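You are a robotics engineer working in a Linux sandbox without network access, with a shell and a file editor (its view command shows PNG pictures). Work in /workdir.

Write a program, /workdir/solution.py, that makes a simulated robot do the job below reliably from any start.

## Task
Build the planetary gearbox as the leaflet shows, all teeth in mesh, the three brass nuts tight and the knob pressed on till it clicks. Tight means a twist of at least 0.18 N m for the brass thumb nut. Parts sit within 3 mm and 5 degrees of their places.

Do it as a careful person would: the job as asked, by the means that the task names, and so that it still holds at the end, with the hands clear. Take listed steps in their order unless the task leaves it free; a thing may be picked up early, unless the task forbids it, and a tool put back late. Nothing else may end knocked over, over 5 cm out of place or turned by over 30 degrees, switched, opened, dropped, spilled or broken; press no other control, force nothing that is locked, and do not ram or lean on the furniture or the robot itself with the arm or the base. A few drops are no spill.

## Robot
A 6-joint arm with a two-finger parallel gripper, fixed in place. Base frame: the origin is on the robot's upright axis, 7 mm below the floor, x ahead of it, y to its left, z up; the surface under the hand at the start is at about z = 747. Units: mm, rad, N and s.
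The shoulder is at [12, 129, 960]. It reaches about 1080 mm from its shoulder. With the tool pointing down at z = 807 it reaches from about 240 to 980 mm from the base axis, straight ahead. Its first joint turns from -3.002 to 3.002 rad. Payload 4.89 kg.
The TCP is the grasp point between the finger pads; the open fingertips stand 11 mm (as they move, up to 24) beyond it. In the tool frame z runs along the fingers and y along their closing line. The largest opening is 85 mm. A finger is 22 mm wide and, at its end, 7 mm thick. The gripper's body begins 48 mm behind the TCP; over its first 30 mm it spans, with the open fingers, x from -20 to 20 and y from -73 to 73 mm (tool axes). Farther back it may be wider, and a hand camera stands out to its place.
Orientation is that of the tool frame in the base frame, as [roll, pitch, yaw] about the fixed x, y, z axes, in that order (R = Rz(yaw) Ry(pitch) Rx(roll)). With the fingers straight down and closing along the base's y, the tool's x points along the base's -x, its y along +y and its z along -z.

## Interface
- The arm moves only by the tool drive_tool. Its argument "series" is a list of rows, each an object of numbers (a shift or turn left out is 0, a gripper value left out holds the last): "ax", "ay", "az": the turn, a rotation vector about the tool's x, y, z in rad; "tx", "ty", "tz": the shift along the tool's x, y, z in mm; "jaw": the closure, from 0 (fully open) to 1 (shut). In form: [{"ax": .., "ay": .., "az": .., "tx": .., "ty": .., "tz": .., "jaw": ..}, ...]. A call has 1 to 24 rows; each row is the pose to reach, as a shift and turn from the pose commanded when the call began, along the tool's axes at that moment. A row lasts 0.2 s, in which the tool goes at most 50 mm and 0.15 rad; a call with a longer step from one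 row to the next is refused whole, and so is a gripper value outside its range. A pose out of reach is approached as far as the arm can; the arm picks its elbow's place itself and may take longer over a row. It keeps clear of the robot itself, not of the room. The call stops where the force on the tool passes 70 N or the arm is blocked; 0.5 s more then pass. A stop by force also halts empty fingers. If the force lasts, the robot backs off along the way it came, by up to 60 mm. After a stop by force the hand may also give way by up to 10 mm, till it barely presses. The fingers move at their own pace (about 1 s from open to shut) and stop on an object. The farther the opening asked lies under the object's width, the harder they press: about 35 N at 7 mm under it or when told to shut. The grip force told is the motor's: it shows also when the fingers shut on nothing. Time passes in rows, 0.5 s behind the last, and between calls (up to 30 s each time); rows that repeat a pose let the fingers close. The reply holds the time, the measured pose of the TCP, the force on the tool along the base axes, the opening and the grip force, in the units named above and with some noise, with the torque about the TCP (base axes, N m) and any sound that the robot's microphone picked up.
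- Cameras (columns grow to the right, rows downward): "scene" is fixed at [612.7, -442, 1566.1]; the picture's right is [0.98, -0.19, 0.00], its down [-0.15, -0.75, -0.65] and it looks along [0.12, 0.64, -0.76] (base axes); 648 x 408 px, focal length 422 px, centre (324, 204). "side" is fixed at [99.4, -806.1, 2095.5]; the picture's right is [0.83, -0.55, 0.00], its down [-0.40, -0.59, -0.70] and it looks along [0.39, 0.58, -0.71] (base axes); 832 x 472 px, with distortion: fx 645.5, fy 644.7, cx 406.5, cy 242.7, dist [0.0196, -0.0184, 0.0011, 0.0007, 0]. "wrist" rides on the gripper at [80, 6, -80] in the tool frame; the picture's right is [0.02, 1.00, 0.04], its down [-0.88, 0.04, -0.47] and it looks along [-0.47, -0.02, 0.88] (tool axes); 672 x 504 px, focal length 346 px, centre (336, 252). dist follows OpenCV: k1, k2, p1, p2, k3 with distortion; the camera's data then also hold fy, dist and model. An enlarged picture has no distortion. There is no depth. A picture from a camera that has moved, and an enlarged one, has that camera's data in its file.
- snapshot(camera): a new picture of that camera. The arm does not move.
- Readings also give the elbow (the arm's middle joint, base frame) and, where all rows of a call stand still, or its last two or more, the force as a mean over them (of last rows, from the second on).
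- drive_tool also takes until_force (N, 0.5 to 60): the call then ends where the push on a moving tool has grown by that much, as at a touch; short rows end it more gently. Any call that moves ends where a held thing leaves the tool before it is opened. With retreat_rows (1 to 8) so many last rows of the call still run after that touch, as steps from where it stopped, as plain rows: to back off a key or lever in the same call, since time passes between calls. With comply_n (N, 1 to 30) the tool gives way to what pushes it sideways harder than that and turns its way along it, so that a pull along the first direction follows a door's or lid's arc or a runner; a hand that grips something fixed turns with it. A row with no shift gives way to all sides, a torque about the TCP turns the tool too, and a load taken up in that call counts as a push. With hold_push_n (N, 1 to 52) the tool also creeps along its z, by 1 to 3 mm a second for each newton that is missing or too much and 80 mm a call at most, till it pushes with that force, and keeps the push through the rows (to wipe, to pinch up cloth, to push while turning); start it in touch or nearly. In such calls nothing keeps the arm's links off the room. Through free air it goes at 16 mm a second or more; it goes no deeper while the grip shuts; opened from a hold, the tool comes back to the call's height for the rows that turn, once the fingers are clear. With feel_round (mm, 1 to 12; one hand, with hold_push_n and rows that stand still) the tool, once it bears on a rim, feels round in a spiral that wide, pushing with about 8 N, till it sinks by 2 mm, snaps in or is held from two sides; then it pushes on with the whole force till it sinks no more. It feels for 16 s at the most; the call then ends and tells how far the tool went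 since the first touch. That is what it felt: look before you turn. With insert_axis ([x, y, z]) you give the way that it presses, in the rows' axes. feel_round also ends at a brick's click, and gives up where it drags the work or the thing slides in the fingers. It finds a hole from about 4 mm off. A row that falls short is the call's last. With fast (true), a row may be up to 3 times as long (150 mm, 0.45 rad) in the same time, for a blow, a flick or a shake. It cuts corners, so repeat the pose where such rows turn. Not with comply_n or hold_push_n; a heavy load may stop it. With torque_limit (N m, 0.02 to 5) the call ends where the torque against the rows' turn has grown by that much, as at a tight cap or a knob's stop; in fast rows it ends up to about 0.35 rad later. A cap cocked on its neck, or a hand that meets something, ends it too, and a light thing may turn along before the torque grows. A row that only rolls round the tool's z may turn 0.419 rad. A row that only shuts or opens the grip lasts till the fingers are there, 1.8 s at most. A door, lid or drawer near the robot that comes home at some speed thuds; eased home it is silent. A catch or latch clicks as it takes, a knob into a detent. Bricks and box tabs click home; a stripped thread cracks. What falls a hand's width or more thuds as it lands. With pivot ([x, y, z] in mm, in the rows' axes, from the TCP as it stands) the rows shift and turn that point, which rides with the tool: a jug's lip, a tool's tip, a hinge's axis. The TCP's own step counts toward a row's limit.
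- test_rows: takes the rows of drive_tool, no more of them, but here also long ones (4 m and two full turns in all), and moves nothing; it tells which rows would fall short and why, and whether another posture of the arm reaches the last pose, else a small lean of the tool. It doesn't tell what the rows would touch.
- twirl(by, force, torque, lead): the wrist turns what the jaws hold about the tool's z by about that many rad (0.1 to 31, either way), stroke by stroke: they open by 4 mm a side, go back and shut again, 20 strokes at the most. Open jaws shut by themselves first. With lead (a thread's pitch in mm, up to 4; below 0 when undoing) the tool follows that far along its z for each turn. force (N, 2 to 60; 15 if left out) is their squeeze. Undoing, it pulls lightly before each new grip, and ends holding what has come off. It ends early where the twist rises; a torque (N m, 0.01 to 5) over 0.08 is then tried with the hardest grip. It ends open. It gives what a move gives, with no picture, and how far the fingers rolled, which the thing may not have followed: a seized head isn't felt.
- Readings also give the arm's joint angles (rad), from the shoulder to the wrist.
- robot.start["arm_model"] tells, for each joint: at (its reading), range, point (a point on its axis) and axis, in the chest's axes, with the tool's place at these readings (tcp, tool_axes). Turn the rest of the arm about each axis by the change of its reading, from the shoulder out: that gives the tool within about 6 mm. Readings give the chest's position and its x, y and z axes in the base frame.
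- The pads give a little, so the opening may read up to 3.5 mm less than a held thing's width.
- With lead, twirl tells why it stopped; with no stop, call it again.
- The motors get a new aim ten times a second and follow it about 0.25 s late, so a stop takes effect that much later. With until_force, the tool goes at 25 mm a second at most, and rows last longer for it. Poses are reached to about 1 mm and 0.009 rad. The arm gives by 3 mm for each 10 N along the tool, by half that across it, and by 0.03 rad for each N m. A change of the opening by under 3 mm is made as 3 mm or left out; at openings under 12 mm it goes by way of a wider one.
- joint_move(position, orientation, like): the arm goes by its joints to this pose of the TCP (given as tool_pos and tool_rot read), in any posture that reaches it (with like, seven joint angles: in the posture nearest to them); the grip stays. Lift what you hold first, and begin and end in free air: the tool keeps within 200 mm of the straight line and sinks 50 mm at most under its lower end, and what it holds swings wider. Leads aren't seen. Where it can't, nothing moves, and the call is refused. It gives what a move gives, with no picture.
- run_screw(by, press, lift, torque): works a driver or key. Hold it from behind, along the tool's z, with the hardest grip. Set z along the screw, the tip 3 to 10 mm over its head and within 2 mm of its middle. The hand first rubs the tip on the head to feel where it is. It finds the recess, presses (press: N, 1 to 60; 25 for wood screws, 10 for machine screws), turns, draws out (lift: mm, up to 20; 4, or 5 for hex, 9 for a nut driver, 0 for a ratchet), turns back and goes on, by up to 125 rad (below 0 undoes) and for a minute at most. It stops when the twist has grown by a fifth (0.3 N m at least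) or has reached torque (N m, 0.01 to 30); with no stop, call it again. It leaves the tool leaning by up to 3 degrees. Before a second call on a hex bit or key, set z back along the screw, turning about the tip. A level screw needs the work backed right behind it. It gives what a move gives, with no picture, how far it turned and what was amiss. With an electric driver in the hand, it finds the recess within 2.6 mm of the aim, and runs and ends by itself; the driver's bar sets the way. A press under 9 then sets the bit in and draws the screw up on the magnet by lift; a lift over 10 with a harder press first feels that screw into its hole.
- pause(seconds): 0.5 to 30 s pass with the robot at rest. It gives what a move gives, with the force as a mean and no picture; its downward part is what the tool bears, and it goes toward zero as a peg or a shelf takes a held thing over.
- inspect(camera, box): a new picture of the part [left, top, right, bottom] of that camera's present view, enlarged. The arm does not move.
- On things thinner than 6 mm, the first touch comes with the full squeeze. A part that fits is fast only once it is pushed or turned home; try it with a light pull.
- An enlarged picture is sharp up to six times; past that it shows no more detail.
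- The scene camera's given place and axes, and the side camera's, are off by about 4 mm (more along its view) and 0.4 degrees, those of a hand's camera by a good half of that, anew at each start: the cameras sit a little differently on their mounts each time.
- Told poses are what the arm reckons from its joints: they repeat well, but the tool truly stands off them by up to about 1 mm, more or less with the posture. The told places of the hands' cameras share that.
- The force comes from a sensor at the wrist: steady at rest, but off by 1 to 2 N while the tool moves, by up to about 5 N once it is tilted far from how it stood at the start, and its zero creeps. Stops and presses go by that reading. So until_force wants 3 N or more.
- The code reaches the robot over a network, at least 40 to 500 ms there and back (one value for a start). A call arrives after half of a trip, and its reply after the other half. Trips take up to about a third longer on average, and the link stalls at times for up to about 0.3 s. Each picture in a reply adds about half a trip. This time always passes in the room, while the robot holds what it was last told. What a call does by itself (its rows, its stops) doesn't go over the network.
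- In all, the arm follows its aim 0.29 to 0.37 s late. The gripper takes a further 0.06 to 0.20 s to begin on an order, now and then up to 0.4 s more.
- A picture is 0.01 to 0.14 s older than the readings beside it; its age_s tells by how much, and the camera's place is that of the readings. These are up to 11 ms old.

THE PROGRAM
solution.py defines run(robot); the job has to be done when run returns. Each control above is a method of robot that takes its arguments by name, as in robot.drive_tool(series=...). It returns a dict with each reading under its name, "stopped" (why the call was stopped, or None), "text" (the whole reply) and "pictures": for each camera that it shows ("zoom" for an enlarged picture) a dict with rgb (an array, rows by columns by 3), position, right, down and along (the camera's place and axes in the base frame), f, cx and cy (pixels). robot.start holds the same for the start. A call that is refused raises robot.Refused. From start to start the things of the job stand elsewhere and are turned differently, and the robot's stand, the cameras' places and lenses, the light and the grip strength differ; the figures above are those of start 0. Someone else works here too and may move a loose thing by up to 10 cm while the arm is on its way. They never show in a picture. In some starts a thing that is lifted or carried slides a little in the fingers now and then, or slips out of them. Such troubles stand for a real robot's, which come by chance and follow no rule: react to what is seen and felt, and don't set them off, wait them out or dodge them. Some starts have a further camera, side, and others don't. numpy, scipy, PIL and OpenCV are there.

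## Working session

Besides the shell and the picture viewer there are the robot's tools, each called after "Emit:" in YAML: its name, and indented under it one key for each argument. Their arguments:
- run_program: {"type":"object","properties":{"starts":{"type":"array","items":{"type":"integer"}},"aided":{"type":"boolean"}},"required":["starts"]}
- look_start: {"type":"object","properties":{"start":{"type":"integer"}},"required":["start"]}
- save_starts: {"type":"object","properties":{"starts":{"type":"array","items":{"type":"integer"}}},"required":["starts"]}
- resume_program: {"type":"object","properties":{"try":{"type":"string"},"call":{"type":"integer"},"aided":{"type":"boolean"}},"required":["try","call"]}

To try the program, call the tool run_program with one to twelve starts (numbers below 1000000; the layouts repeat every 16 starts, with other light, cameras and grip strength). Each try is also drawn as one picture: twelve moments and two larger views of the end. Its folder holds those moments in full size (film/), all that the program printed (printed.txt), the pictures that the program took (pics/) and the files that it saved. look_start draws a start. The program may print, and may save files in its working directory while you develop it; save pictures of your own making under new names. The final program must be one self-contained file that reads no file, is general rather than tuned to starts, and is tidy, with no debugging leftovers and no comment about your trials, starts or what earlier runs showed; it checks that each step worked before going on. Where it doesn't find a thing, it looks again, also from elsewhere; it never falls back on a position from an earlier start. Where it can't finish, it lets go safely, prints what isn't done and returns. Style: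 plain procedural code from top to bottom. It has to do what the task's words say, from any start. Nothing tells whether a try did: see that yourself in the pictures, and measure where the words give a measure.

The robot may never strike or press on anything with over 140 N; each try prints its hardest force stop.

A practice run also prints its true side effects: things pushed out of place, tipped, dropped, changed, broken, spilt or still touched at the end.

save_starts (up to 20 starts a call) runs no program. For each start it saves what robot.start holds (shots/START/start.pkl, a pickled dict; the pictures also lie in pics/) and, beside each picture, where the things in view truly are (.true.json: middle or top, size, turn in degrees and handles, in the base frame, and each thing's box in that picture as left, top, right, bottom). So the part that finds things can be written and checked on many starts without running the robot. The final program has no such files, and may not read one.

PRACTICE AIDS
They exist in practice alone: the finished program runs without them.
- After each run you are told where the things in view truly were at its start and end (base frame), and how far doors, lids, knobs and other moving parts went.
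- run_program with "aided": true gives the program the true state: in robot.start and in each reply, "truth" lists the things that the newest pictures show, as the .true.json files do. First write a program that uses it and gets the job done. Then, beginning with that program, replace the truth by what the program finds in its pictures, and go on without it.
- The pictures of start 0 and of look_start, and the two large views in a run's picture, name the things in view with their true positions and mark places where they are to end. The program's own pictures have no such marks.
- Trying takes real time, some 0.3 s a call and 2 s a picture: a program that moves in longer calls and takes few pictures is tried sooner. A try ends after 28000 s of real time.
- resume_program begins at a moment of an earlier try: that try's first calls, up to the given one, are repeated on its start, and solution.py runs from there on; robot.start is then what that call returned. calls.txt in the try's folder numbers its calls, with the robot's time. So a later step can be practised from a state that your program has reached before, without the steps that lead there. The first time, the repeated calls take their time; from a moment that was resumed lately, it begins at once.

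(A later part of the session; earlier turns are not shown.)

View /workdir/tmp/a.png

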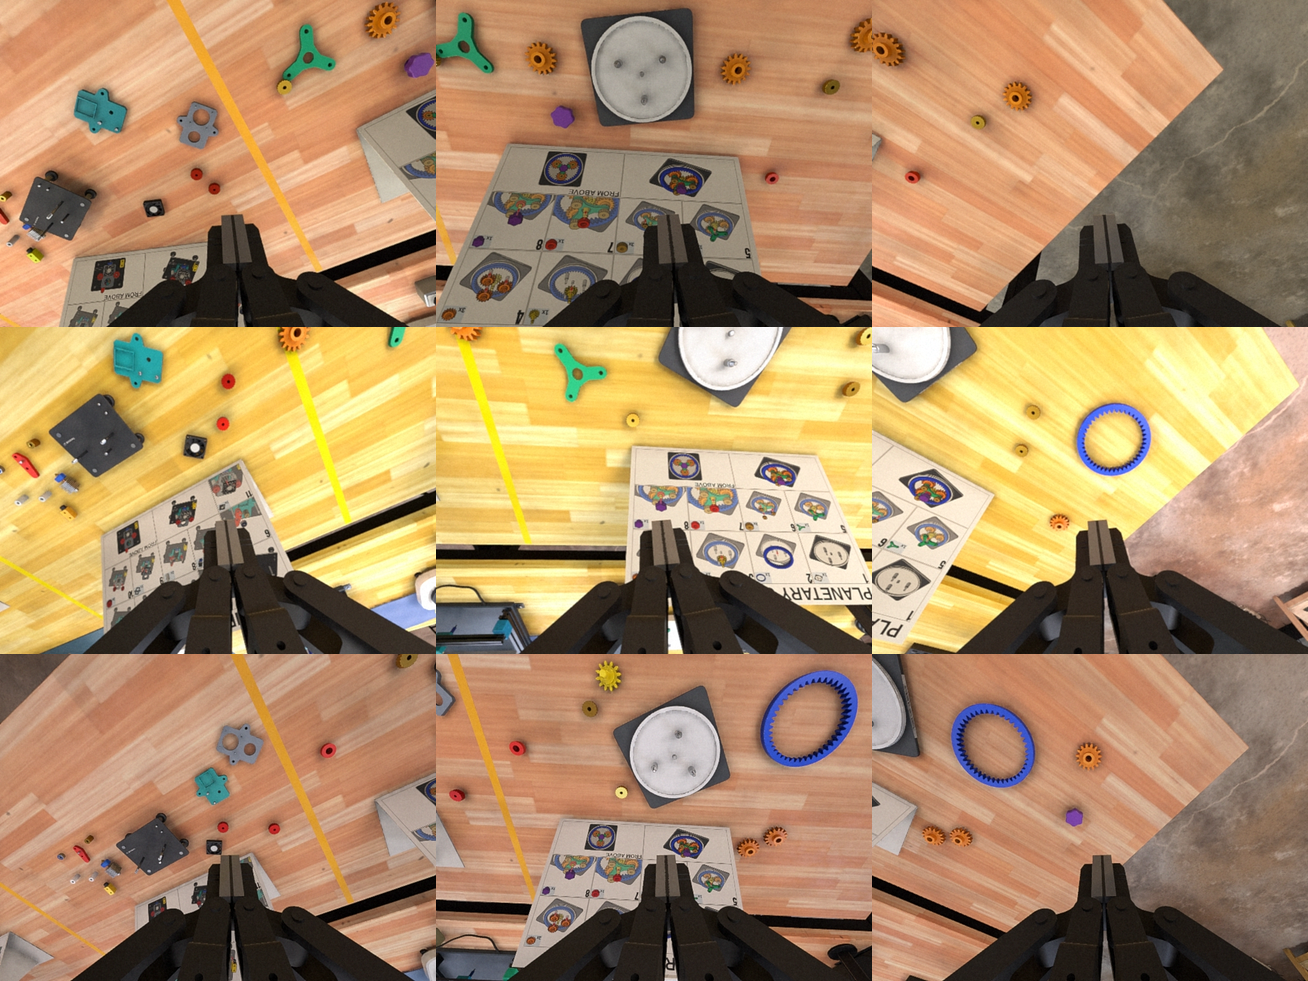

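View /workdir/tmp/b.png

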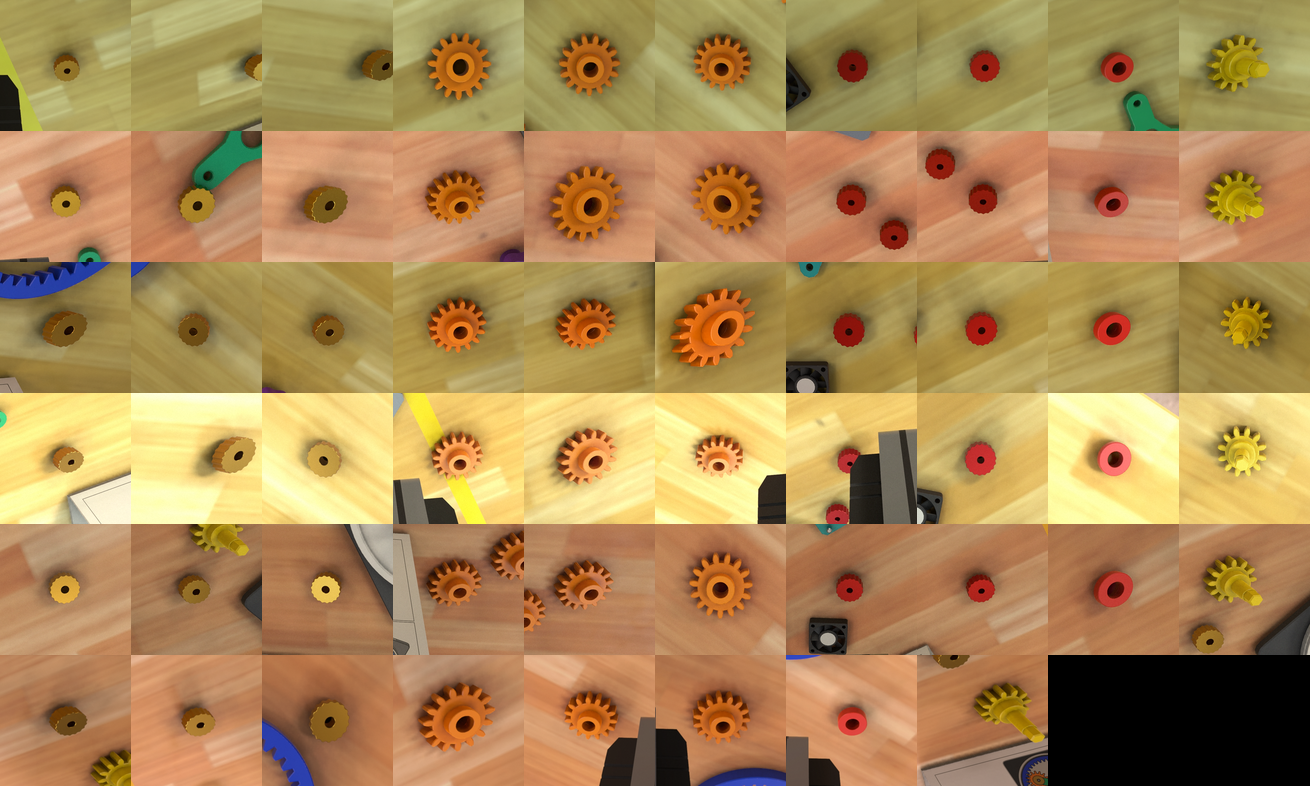

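```bash
cd /workdir && ls -la && cat src/a_shapes.py
```

```text
total 88
drwxr-xr-x 10 agent agent  4096 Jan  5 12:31 .
drwxr-xr-x 22 root  root   4096 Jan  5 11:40 ..
drwxr-xr-x  2 agent agent  4096 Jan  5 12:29 dev
drwxr-xr-x  2 agent agent  4096 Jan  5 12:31 exp
-rwxr-xr-x  1 agent agent   310 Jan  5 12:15 mk.sh
-rw-r--r--  1 agent agent   586 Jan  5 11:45 mont.py
drwxr-xr-x  2 agent agent  4096 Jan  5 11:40 pics
drwxr-xr-x 13 agent agent  4096 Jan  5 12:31 runs
drwxr-xr-x 38 agent agent  4096 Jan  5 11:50 shots
-rw-r--r--  1 agent agent 30401 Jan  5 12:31 solution.py
drwxr-xr-x  2 agent agent  4096 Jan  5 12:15 src
drwxr-xr-x  3 agent agent  4096 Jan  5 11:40 start0
drwxr-xr-x  2 agent agent  4096 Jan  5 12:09 tmp
-rw-r--r--  1 agent agent   420 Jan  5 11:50 tr.py
"""Builds the planetary gearbox: ring, sun, three planets, carrier, three nuts, bush, knob.

Parts are spotted by colour and measured by fitting their outlines to enlarged pictures of the
hand camera: on the bench, again in the fingers, and once more in their place.
Poses are 4x4 matrices in the base frame, in mm. A part's origin is the middle of its foot.
"""
import cv2
import numpy as np
from scipy.spatial.transform import Rotation

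# Kit measures at unit scale; the scale of the kit at hand is measured.
STUD_CIRCLE = 40.5
FLOOR, RIM, SHOULDER, STUD_TOP = 17.8, 21.8, 40.8, 59.5
TEETH = {'ring': 42, 'sun': 12, 'planet': 15}
MAP_STEP = 0.2

# What is known at the moment: the robot, its readings, the calibration and the parts' poses.
now = {}


# ---------------------------------------------------------------- poses

def shift(x=0.0, y=0.0, z=0.0):
    pose = np.eye(4)
    pose[:3, 3] = x, y, z
    return pose


def turn(x=0.0, y=0.0, z=0.0):
    pose = np.eye(4)
    pose[:3, :3] = cv2.Rodrigues(np.array([x, y, z], float))[0]
    return pose


def inverse(pose):
    return np.linalg.inv(pose)


def apply(pose, points):
    return np.asarray(points, float) @ pose[:3, :3].T + pose[:3, 3]


def rotvec(pose):
    return Rotation.from_matrix(pose[:3, :3]).as_rotvec()


def yaw_of(pose):
    return np.arctan2(pose[1, 0] - pose[0, 1], pose[0, 0] + pose[1, 1])


def tilt_of(pose):
    return np.arccos(np.clip(pose[2, 2], -1, 1))


def wrap(angle, period=2 * np.pi):
    return (angle + period / 2) % period - period / 2


def heading(angle):
    return np.array([np.cos(angle), np.sin(angle), 0.0])


def unit(vectors):
    return vectors / np.maximum(np.linalg.norm(vectors, axis=-1, keepdims=True), 1e-9)


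# ---------------------------------------------------------------- shapes of the parts

def circle(radius, count=72, lobes=0, depth=0.0, at=(0, 0)):
    a = np.arange(count) * 2 * np.pi / count
    return (radius + depth * np.cos(lobes * a))[:, None] * np.c_[np.cos(a), np.sin(a)] + at


def star(half, count, pieces=1):
    """Outline of count equal arms, from the points (along, across) of one flank."""
    half = np.array(half, float)
    arm = np.r_[half * [1, -1], half[::-1]]
    corners = np.concatenate([arm @ turn(z=2 * np.pi * k / count)[:2, :2].T for k in range(count)])
    steps = (np.roll(corners, -1, 0) - corners)[:, None] * (np.arange(pieces) / pieces)[:, None]
    return (corners[:, None] + steps).reshape(-1, 2)


def prism(outline, low, high, top, foot, hole=False, sides=False):
    """An upright solid or hole, with chamfers at its top and foot."""
    return dict(outline=outline, low=low, high=high, top=top, foot=foot, hole=hole, sides=sides)


def shape(period, *prisms):
    """Edge points and height maps of a part that looks the same after a turn by period."""
    radius = max(np.linalg.norm(p['outline'], axis=1).max() for p in prisms)
    size = int(2 * (radius + 1) / MAP_STEP) + 1
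    roof, floor = np.full((size, size), -1e3, np.float32), np.full((size, size), 1e3, np.float32)
    edges = []
    for p in prisms:
        outline = p['outline']
        along = np.roll(outline, -1, 0) - outline
        middle, along, ones = outline + along / 2, unit(along), np.ones(len(outline))
        out = np.c_[along[:, 1], -along[:, 0]] * (-1 if p['hole'] else 1)
        levels = (p['top'], p['high']), (0, p['high'] - p['top']), (0, p['low'] + p['foot']), (p['foot'], p['low'])
        for level, (inset, z) in enumerate(levels):
            edges.append(np.c_[middle - inset * out, z * ones, along, 0 * ones, out, out, level * ones])
        for z in np.arange(p['low'] + 1, p['high'] - 1.5, 1.0) if p['sides'] else ():
            edges.append(np.c_[outline, z * ones, 0 * along, ones, out, np.roll(out, 1, 0), 4 * ones])
        mask = np.zeros((size, size), np.uint8)
        cv2.fillPoly(mask, [np.round((outline + radius + 1) / MAP_STEP).astype(np.int32)], 1)
        disc = cv2.getStructuringElement(cv2.MORPH_ELLIPSE, (int((p['top'] + 0.3) / MAP_STEP) * 2 + 1,) * 2)
        if p['hole']:
            roof[cv2.dilate(mask, disc) > 0] = p['low'] - 0.3
        else:
            mask = cv2.erode(mask, disc) > 0
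            roof[mask], floor[mask] = p['high'], np.minimum(floor[mask], p['low'])
    return dict(edges=np.concatenate(edges), roof=roof, floor=floor, radius=radius, period=period,
                height=max(p['high'] for p in prisms))


def make_shapes():
    studs = [STUD_CIRCLE * heading(2 * np.pi * k / 3)[:2] for k in range(3)]
    plate = [77.5 + 10.6 * heading(a)[:2] for a in np.radians([44, 30, 15, 0])]
    plate += [(88.1, y) for y in np.arange(75, 0, -3.0)]
    arm = list(np.linspace((8.58, 14.62), (18.06, 9.95), 4, endpoint=False))
    arm += list(np.linspace((18.06, 9.95), (STUD_CIRCLE, 9.95), 8, endpoint=False))
    arm += [studs[0] + 9.95 * heading(a)[:2] for a in np.radians(np.arange(90, 0, -12))]
    hexagon = star([(4.74, 2.73)], 6, 5) @ turn(z=np.pi / 6)[:2, :2].T
    hexagon = hexagon[np.linalg.norm(np.roll(hexagon, -1, 0) - hexagon, axis=1) > 0.1]
    return {
        'base': shape(
            2 * np.pi,
            prism(star(plate, 4), 4, 11.7, 0.9, 0.9),
            prism(circle(83.35, 200), 12, RIM, 0.4, 0.4),
            prism(circle(76.8, 200), FLOOR, RIM, 1.3, 0, hole=True),
            prism(circle(4, 30), FLOOR, 28.4, 1.25, 0, sides=True),
            *[prism(circle(6, 36, at=s), FLOOR, SHOULDER, 1.25, 0, sides=True) for s in studs],
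            *[prism(circle(2.97, 24, at=s), SHOULDER, STUD_TOP, 1.25, 0, sides=True) for s in studs]),
        'ring': shape(
            2 * np.pi / TEETH['ring'],
            prism(circle(76.05, 300), 0, 14.5, 0.7, 0.7),
            prism(star([(60.6, 3.18), (66.64, 1.04)], TEETH['ring'], 3), 0, 14.5, 0.5, 0.5, hole=True)),
        'sun': shape(
            np.pi / 3,
            prism(star([(14.2, 2.0), (16.56, 2.32), (17.83, 2.24), (19.2, 1.77), (20.7, 0.95)], TEETH['sun'], 2),
                  0, 12.1, 0.7, 0.7),
            prism(circle(11), 12.1, 21, 0.55, 0, sides=True),
            prism(circle(5.96, 48), 21, 40.55, 0.55, 0, sides=True),
            prism(hexagon, 40.55, 50.9, 1.3, 0, sides=True)),
        'planet': shape(
            2 * np.pi / TEETH['planet'],
            prism(star([(18.7, 2.12), (20.8, 2.38), (22.2, 2.25), (23.67, 1.77), (25.18, 0.98)], TEETH['planet'], 2),
                  0, 12.15, 0.8, 0.7),
            prism(circle(11), 12.15, 22.05, 0.6, 0, sides=True),
            prism(circle(6.2), 0, 22.05, 0.36, 0.36, hole=True)),
        'carrier': shape(
            2 * np.pi / 3,
            prism(star(arm, 3, 2), 0, 8, 0.55, 0.55),
            prism(circle(9.23), 0, 8, 0.85, 0.85, hole=True),
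            *[prism(circle(3.24, 36, at=s), 0, 8, 0.8, 0.8, hole=True) for s in studs]),
        'nut': shape(
            np.pi / 9,
            prism(circle(7.2, 48), 0, 5.75, 0, 0.35, sides=True),
            prism(circle(12.37, 144, 18, 0.41), 5.75, 16, 0.35, 0.35),
            prism(circle(3.36), 0, 16, 0.37, 0.37, hole=True)),
        'bush': shape(
            0.01,
            prism(circle(9.05), 0, 5.05, 0, 0.6, sides=True),
            prism(circle(13, 120), 5.05, 14.5, 0.62, 0.62, sides=True),
            prism(circle(6.24), 0, 14.5, 0.4, 0.4, hole=True)),
        'knob': shape(
            np.pi / 3,
            prism(circle(11.05), 0, 14, 0, 0.55, sides=True),
            prism(circle(18.5, 144, 6, 1.47), 14, 27.1, 1.55, 0.1, sides=True)),
    }


SHAPES = make_shapes()
```

```bash
cd /workdir && cat src/b_vision.py
```

```text
# ---------------------------------------------------------------- pictures

def view_of(picture):
    """A picture with its camera's pose as told."""
    told = np.eye(4)
    told[:3] = np.c_[picture['right'], picture['down'], picture['along'], picture['position']]
    return dict(rgb=picture['rgb'], told=told, pose=told, f=picture['f'], centre=np.array([picture['cx'], picture['cy']]))


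def project(view, points):
    local = (np.asarray(points, float) - view['pose'][:3, 3]) @ view['pose'][:3, :3]
    return view['centre'] + view['f'] * local[..., :2] / np.maximum(local[..., 2:], 1)


def on_plane(view, pixels, z):
    """Where the rays through these pixels meet the level z."""
    pixels = (np.asarray(pixels, float) - view['centre']) / view['f']
    rays = np.concatenate([pixels, np.ones_like(pixels[..., :1])], -1) @ view['pose'][:3, :3].T
    return view['pose'][:3, 3] + rays * (z - view['pose'][2, 3]) / np.minimum(rays[..., 2:], -0.05)


def in_frame(view, pixels, margin=3):
    return ((pixels > margin) & (pixels < np.array(view['rgb'].shape[1::-1]) - margin)).all(-1)


def sample(image, pixels):
    pixels = (pixels - 0.5).astype(np.float32)
    return cv2.remap(image, pixels[..., 0], pixels[..., 1], cv2.INTER_LINEAR, borderMode=cv2.BORDER_REPLICATE)


def enlarge(camera, middle, zoom):
    """A new picture round a pixel of the camera's present view."""
    size = np.array(now['cameras'][camera]['rgb'].shape[1::-1])
    half = size / 2 / np.clip(zoom, 1.02, 6)
    middle = np.clip(middle, half, size - half)
    reply = now['robot'].inspect(camera=camera, box=[int(round(v)) for v in np.r_[middle - half, middle + half]])
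    view = view_of(reply['pictures']['zoom'])
    view['tones'] = cv2.GaussianBlur(16 * np.sqrt(view['rgb'].astype(np.float32) + 8), (0, 0), 0.9)
    if camera == 'wrist':
        view.update(pose=view['told'] @ now['camera_error'], tool=now['tool'], opening=now['opening'])
    return view


def look(point, half, camera='wrist'):
    """A new picture that shows half mm to each side of the point."""
    whole = now['cameras'][camera]
    if camera == 'wrist':
        whole = dict(whole, pose=now['tool'] @ now['mount'] @ now['camera_error'])
    depth = apply(inverse(whole['pose']), point)[2]
    return enlarge(camera, project(whole, point), len(whole['rgb']) * depth / (2 * half * whole['f']))


def middle_of(kind, pose):
    return apply(pose, [0, 0, SHAPES[kind]['height'] * now['scale'] / 2])


def look_at(kind, pose, margin=4.0):
    size = max(SHAPES[kind]['radius'], 0.55 * SHAPES[kind]['height']) if kind != 'base' else 80
    return look(middle_of(kind, pose), size * now['scale'] + margin)


# ---------------------------------------------------------------- fitting shapes to pictures

def fingertip(opening):
    """How far the fingertips stand beyond the TCP."""
    return float(np.interp(opening, [0, 12, 24.5, 36.4, 50.4, 65, 85], [23.8, 24.1, 23.9, 22.8, 20.7, 17.5, 10.7]))


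def behind_part(kind, pose, points, eye):
    """Which points this part hides from the eye."""
    form = SHAPES[kind]
    points, eye = (apply(inverse(pose), p) / now['scale'] for p in (points, eye))
    steps = np.r_[np.arange(0.6, 12, 0.5), np.arange(12, 110, 1.5)]
    way = points[:, None] + unit(eye - points)[:, None] * steps[:, None]
    cell = np.clip(np.round((way[..., :2] + form['radius'] + 1) / MAP_STEP).astype(int), 0, len(form['roof']) - 1)
    column, row, z = cell[..., 0], cell[..., 1], way[..., 2]
    return ((z < form['roof'][row, column]) & (z > form['floor'][row, column])).any(1)


def behind_hand(view, points):
    """Which points the gripper hides from its own camera."""
    if 'tool' not in view:
        return np.zeros(len(points), bool)
    points, eye = (apply(inverse(view['tool']), p) for p in (points, view['pose'][:3, 3]))
    ray = points - eye
    way = eye + unit(ray)[:, None] * np.minimum(np.arange(40, 175, 1.5), np.linalg.norm(ray, axis=1)[:, None])[..., None]
    x, y = np.abs(way[..., 0]), np.abs(way[..., 1]) - view['opening'] / 2
    z = way[..., 2] - fingertip(view['opening'])
    pads = (x < 11.7) & (y > -0.3) & (y < 15) & (z < 0.7)
    links = (x < 21) & (y > -3 + 0.6 * (z + 33)) & (y < 18 - 2 * (z + 33)) & (z < -33)
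    return (pads | links | (x < 38) & (way[..., 2] < -55)).any(1)


def visible_edges(kind, pose, view, others=()):
    """Points and directions of the part's edges that show in this view, in the part's own frame."""
    edges, eye = SHAPES[kind]['edges'], view['pose'][:3, 3]
    sight = apply(inverse(pose), eye) / now['scale'] - edges[:, :3]
    side, side_before = (sight[:, :2] * edges[:, 6:8]).sum(1), (sight[:, :2] * edges[:, 8:10]).sum(1)
    up, upright = np.abs(sight[:, 2]), edges[:, 10] == 4
    level = np.where(sight[:, 2] > 0, edges[:, 10], 3 - edges[:, 10])
    contour = level == np.select([side < -up, side < 0, side < up], [0, 1, 2], 3)
    edges = edges[np.where(upright, side * side_before < 0, contour | (level == 1) & (side > 0.2 * up))]
    points = apply(pose, edges[:, :3] * now['scale'])
    shown = in_frame(view, project(view, points)) & ~behind_hand(view, points)
    for other, other_pose in [(kind, pose), *others]:
        shown[shown] = ~behind_part(other, other_pose, points[shown], eye)
    return edges[shown, :3], edges[shown, 3:6]


def nearest_edges(view, pixels, normals, width):
    """Offset along each normal to the best picture edge within width pixels, and its weight."""
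    steps = np.arange(-width - 1, width + 1.01, 0.5)
    line = pixels[:, None] + normals[:, None] * steps[:, None]
    beside = (normals[:, ::-1] * [-1.5, 1.5])[:, None]
    tones = sum(sample(view['tones'], line + k * beside) for k in (-1, 0, 1)) / 3
    slope, steps = np.linalg.norm(tones[:, 2:] - tones[:, :-2], axis=2), steps[2:-2]
    peak = (slope[:, 1:-1] >= slope[:, 2:]) & (slope[:, 1:-1] > slope[:, :-2])
    best = (slope[:, 1:-1] * peak * np.exp(-0.5 * (steps / (0.6 * width)) ** 2)).argmax(1)
    rows = np.arange(len(best))
    before, at, after = slope[rows, best], slope[rows, best + 1], slope[rows, best + 2]
    offset = steps[best] + np.clip(0.25 * (before - after) / np.minimum(before - 2 * at + after, -1e-6), -0.5, 0.5)
    return offset, peak[rows, best] * np.clip((at - 1.2) / 4, 0, 1)


def adjust(kind, views, model, spread, widths, others=()):
    """Least squares on edges. model(x, view) gives the view, the part's pose and the scale for
    unknowns x, which are expected within spread of 0. Returns x and the share of edges matched."""
    spread = np.array(spread, float)
    x, matched = np.zeros(len(spread)), 0.0
    for width in widths:
        found = []
        for view in views:
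            seen, pose, scale = model(x, view)
            points, along = visible_edges(kind, pose, seen, others)
            if len(points) < 15:
                continue
            pixels = project(seen, apply(pose, points * scale))
            normals = unit(project(seen, apply(pose, (points + 0.1 * along) * scale)) - pixels)[:, ::-1] * [1, -1]
            per_mm = seen['f'] / apply(inverse(seen['pose']), pose[:3, 3])[2]
            span = max(2, round(width * per_mm))
            offset, weight = nearest_edges(view, pixels, normals, span)
            sizes = np.tile([max(0.6, span / 4), max(0.8, 0.16 * per_mm)], (len(points), 1))
            found.append((view, points, pixels + normals * offset[:, None], normals, np.c_[weight, sizes]))
        if not found:
            return x, 0.0

        def errors(x):
            parts = []
            for view, points, targets, normals, _ in found:
                seen, pose, scale = model(x, view)
                parts.append(((project(seen, apply(pose, points * scale)) - targets) * normals).sum(1))
            return np.concatenate(parts)

        weight, soft, near = np.concatenate([f[4] for f in found]).T
        error = errors(x)
        slopes = np.array([(errors(x + step) - error) / 1e-4 for step in 1e-4 * np.eye(len(x))]).T
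        for _ in range(6):
            trust = weight / (1 + (error / soft) ** 2) / (3 * soft) ** 2
            x = x - np.linalg.solve(slopes.T * trust @ slopes + np.diag(spread ** -2),
                                    slopes.T @ (trust * error) + x / spread ** 2)
            error = errors(x)
        matched = float(np.mean((np.abs(error) < near) * np.minimum(2 * weight, 1)))
    return x, matched


def fit(kind, pose, views, spread, widths=(1.5, 1, 0.6, 0.4, 0.3), others=(), frame=None):
    """Refines a pose. spread is how far it may shift along and turn about the axes of frame."""
    frame = shift(*middle_of(kind, pose)) if frame is None else frame
    local = inverse(frame) @ pose

    def model(x, view):
        return view, frame @ shift(*x[:3]) @ turn(*x[3:]) @ local, now['scale']

    x, matched = adjust(kind, views, model, spread, widths, others)
    return model(x, None)[1], matched


def search(kind, poses, view, reach, others=(), step=None):
    """Slides each of the poses level by up to reach; returns them shifted, the best matching first."""
    form, middle, eye = SHAPES[kind], middle_of(kind, poses[0]), view['pose'][:3, 3]
    step = step or max(0.35, form['radius'] / 90, 0.8 * np.linalg.norm(eye - middle) / view['f'])
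    slide = int(reach / step) + 1
    half = slide + int(1.2 * (form['radius'] + form['height']) / step)
    x, y = np.meshgrid(*[np.arange(-half, half + 1) * step] * 2)
    pixels = project(view, middle + np.dstack([x, y, 0 * x]))
    blur = 0.4 * step * view['f'] / np.linalg.norm(eye - middle)
    level = sample(cv2.GaussianBlur(view['tones'], (0, 0), blur), pixels)
    dx, dy = cv2.Sobel(level, -1, 1, 0) / 8, cv2.Sobel(level, -1, 0, 1) / 8
    strength = (dx * dx + dy * dy).sum(2) + 12
    cosine, sine = (cv2.GaussianBlur(m.sum(2) / strength * in_frame(view, pixels), (0, 0), 0.8)
                    for m in (dx * dx - dy * dy, 2 * dx * dy))
    results = []
    for pose in poses:
        points, along = visible_edges(kind, pose, view, others)
        every = 1 + len(points) // 400
        spots, ahead = (on_plane(view, project(view, apply(pose, p[::every] * now['scale'])), middle[2])
                        for p in (points, points + 0.1 * along))
        angles = 2 * np.arctan2(*(ahead - spots).T[1::-1]) + np.pi
        cells = np.clip(np.round((spots - middle)[:, :2] / step).astype(int) + half - slide, 0, 2 * (half - slide))
        score = np.zeros((2 * slide + 1,) * 2, np.float32)
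        for (u, v), c, s in zip(cells.tolist(), np.cos(angles).tolist(), np.sin(angles).tolist()):
            window = np.s_[v:v + 2 * slide + 1, u:u + 2 * slide + 1]
            score += c * cosine[window] + s * sine[window]
        v, u = np.unravel_index(score.argmax(), score.shape)
        results.append((score.max() / (len(cells) + 20), shift((u - slide) * step, (v - slide) * step) @ pose))
    return [pose for _, pose in sorted(results, key=lambda r: -r[0])]


def turns_of(kind, pose, step=0.8):
    """The pose turned about the part's axis through one period, in steps of step mm at its rim."""
    form = SHAPES[kind]
    count = int(np.ceil(form['period'] * min(form['radius'], 60) / step))
    return [pose @ turn(z=a) for a in wrap(np.arange(count) * form['period'] / count, form['period'])]


def locate(kind, pose, view, reach, spread, others=(), step=0.8):
    """Finds a part of unknown turn near the pose."""
    guesses = search(kind, turns_of(kind, pose, step), view, reach, others)
    if reach > 5:
        guesses = search(kind, turns_of(kind, guesses[0], step), view, 4, others)
    fits = [fit(kind, guess, [view], spread, others=others) for guess in guesses[:3 if kind == 'sun' else 1]]
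    return max(fits, key=lambda f: f[1])
```

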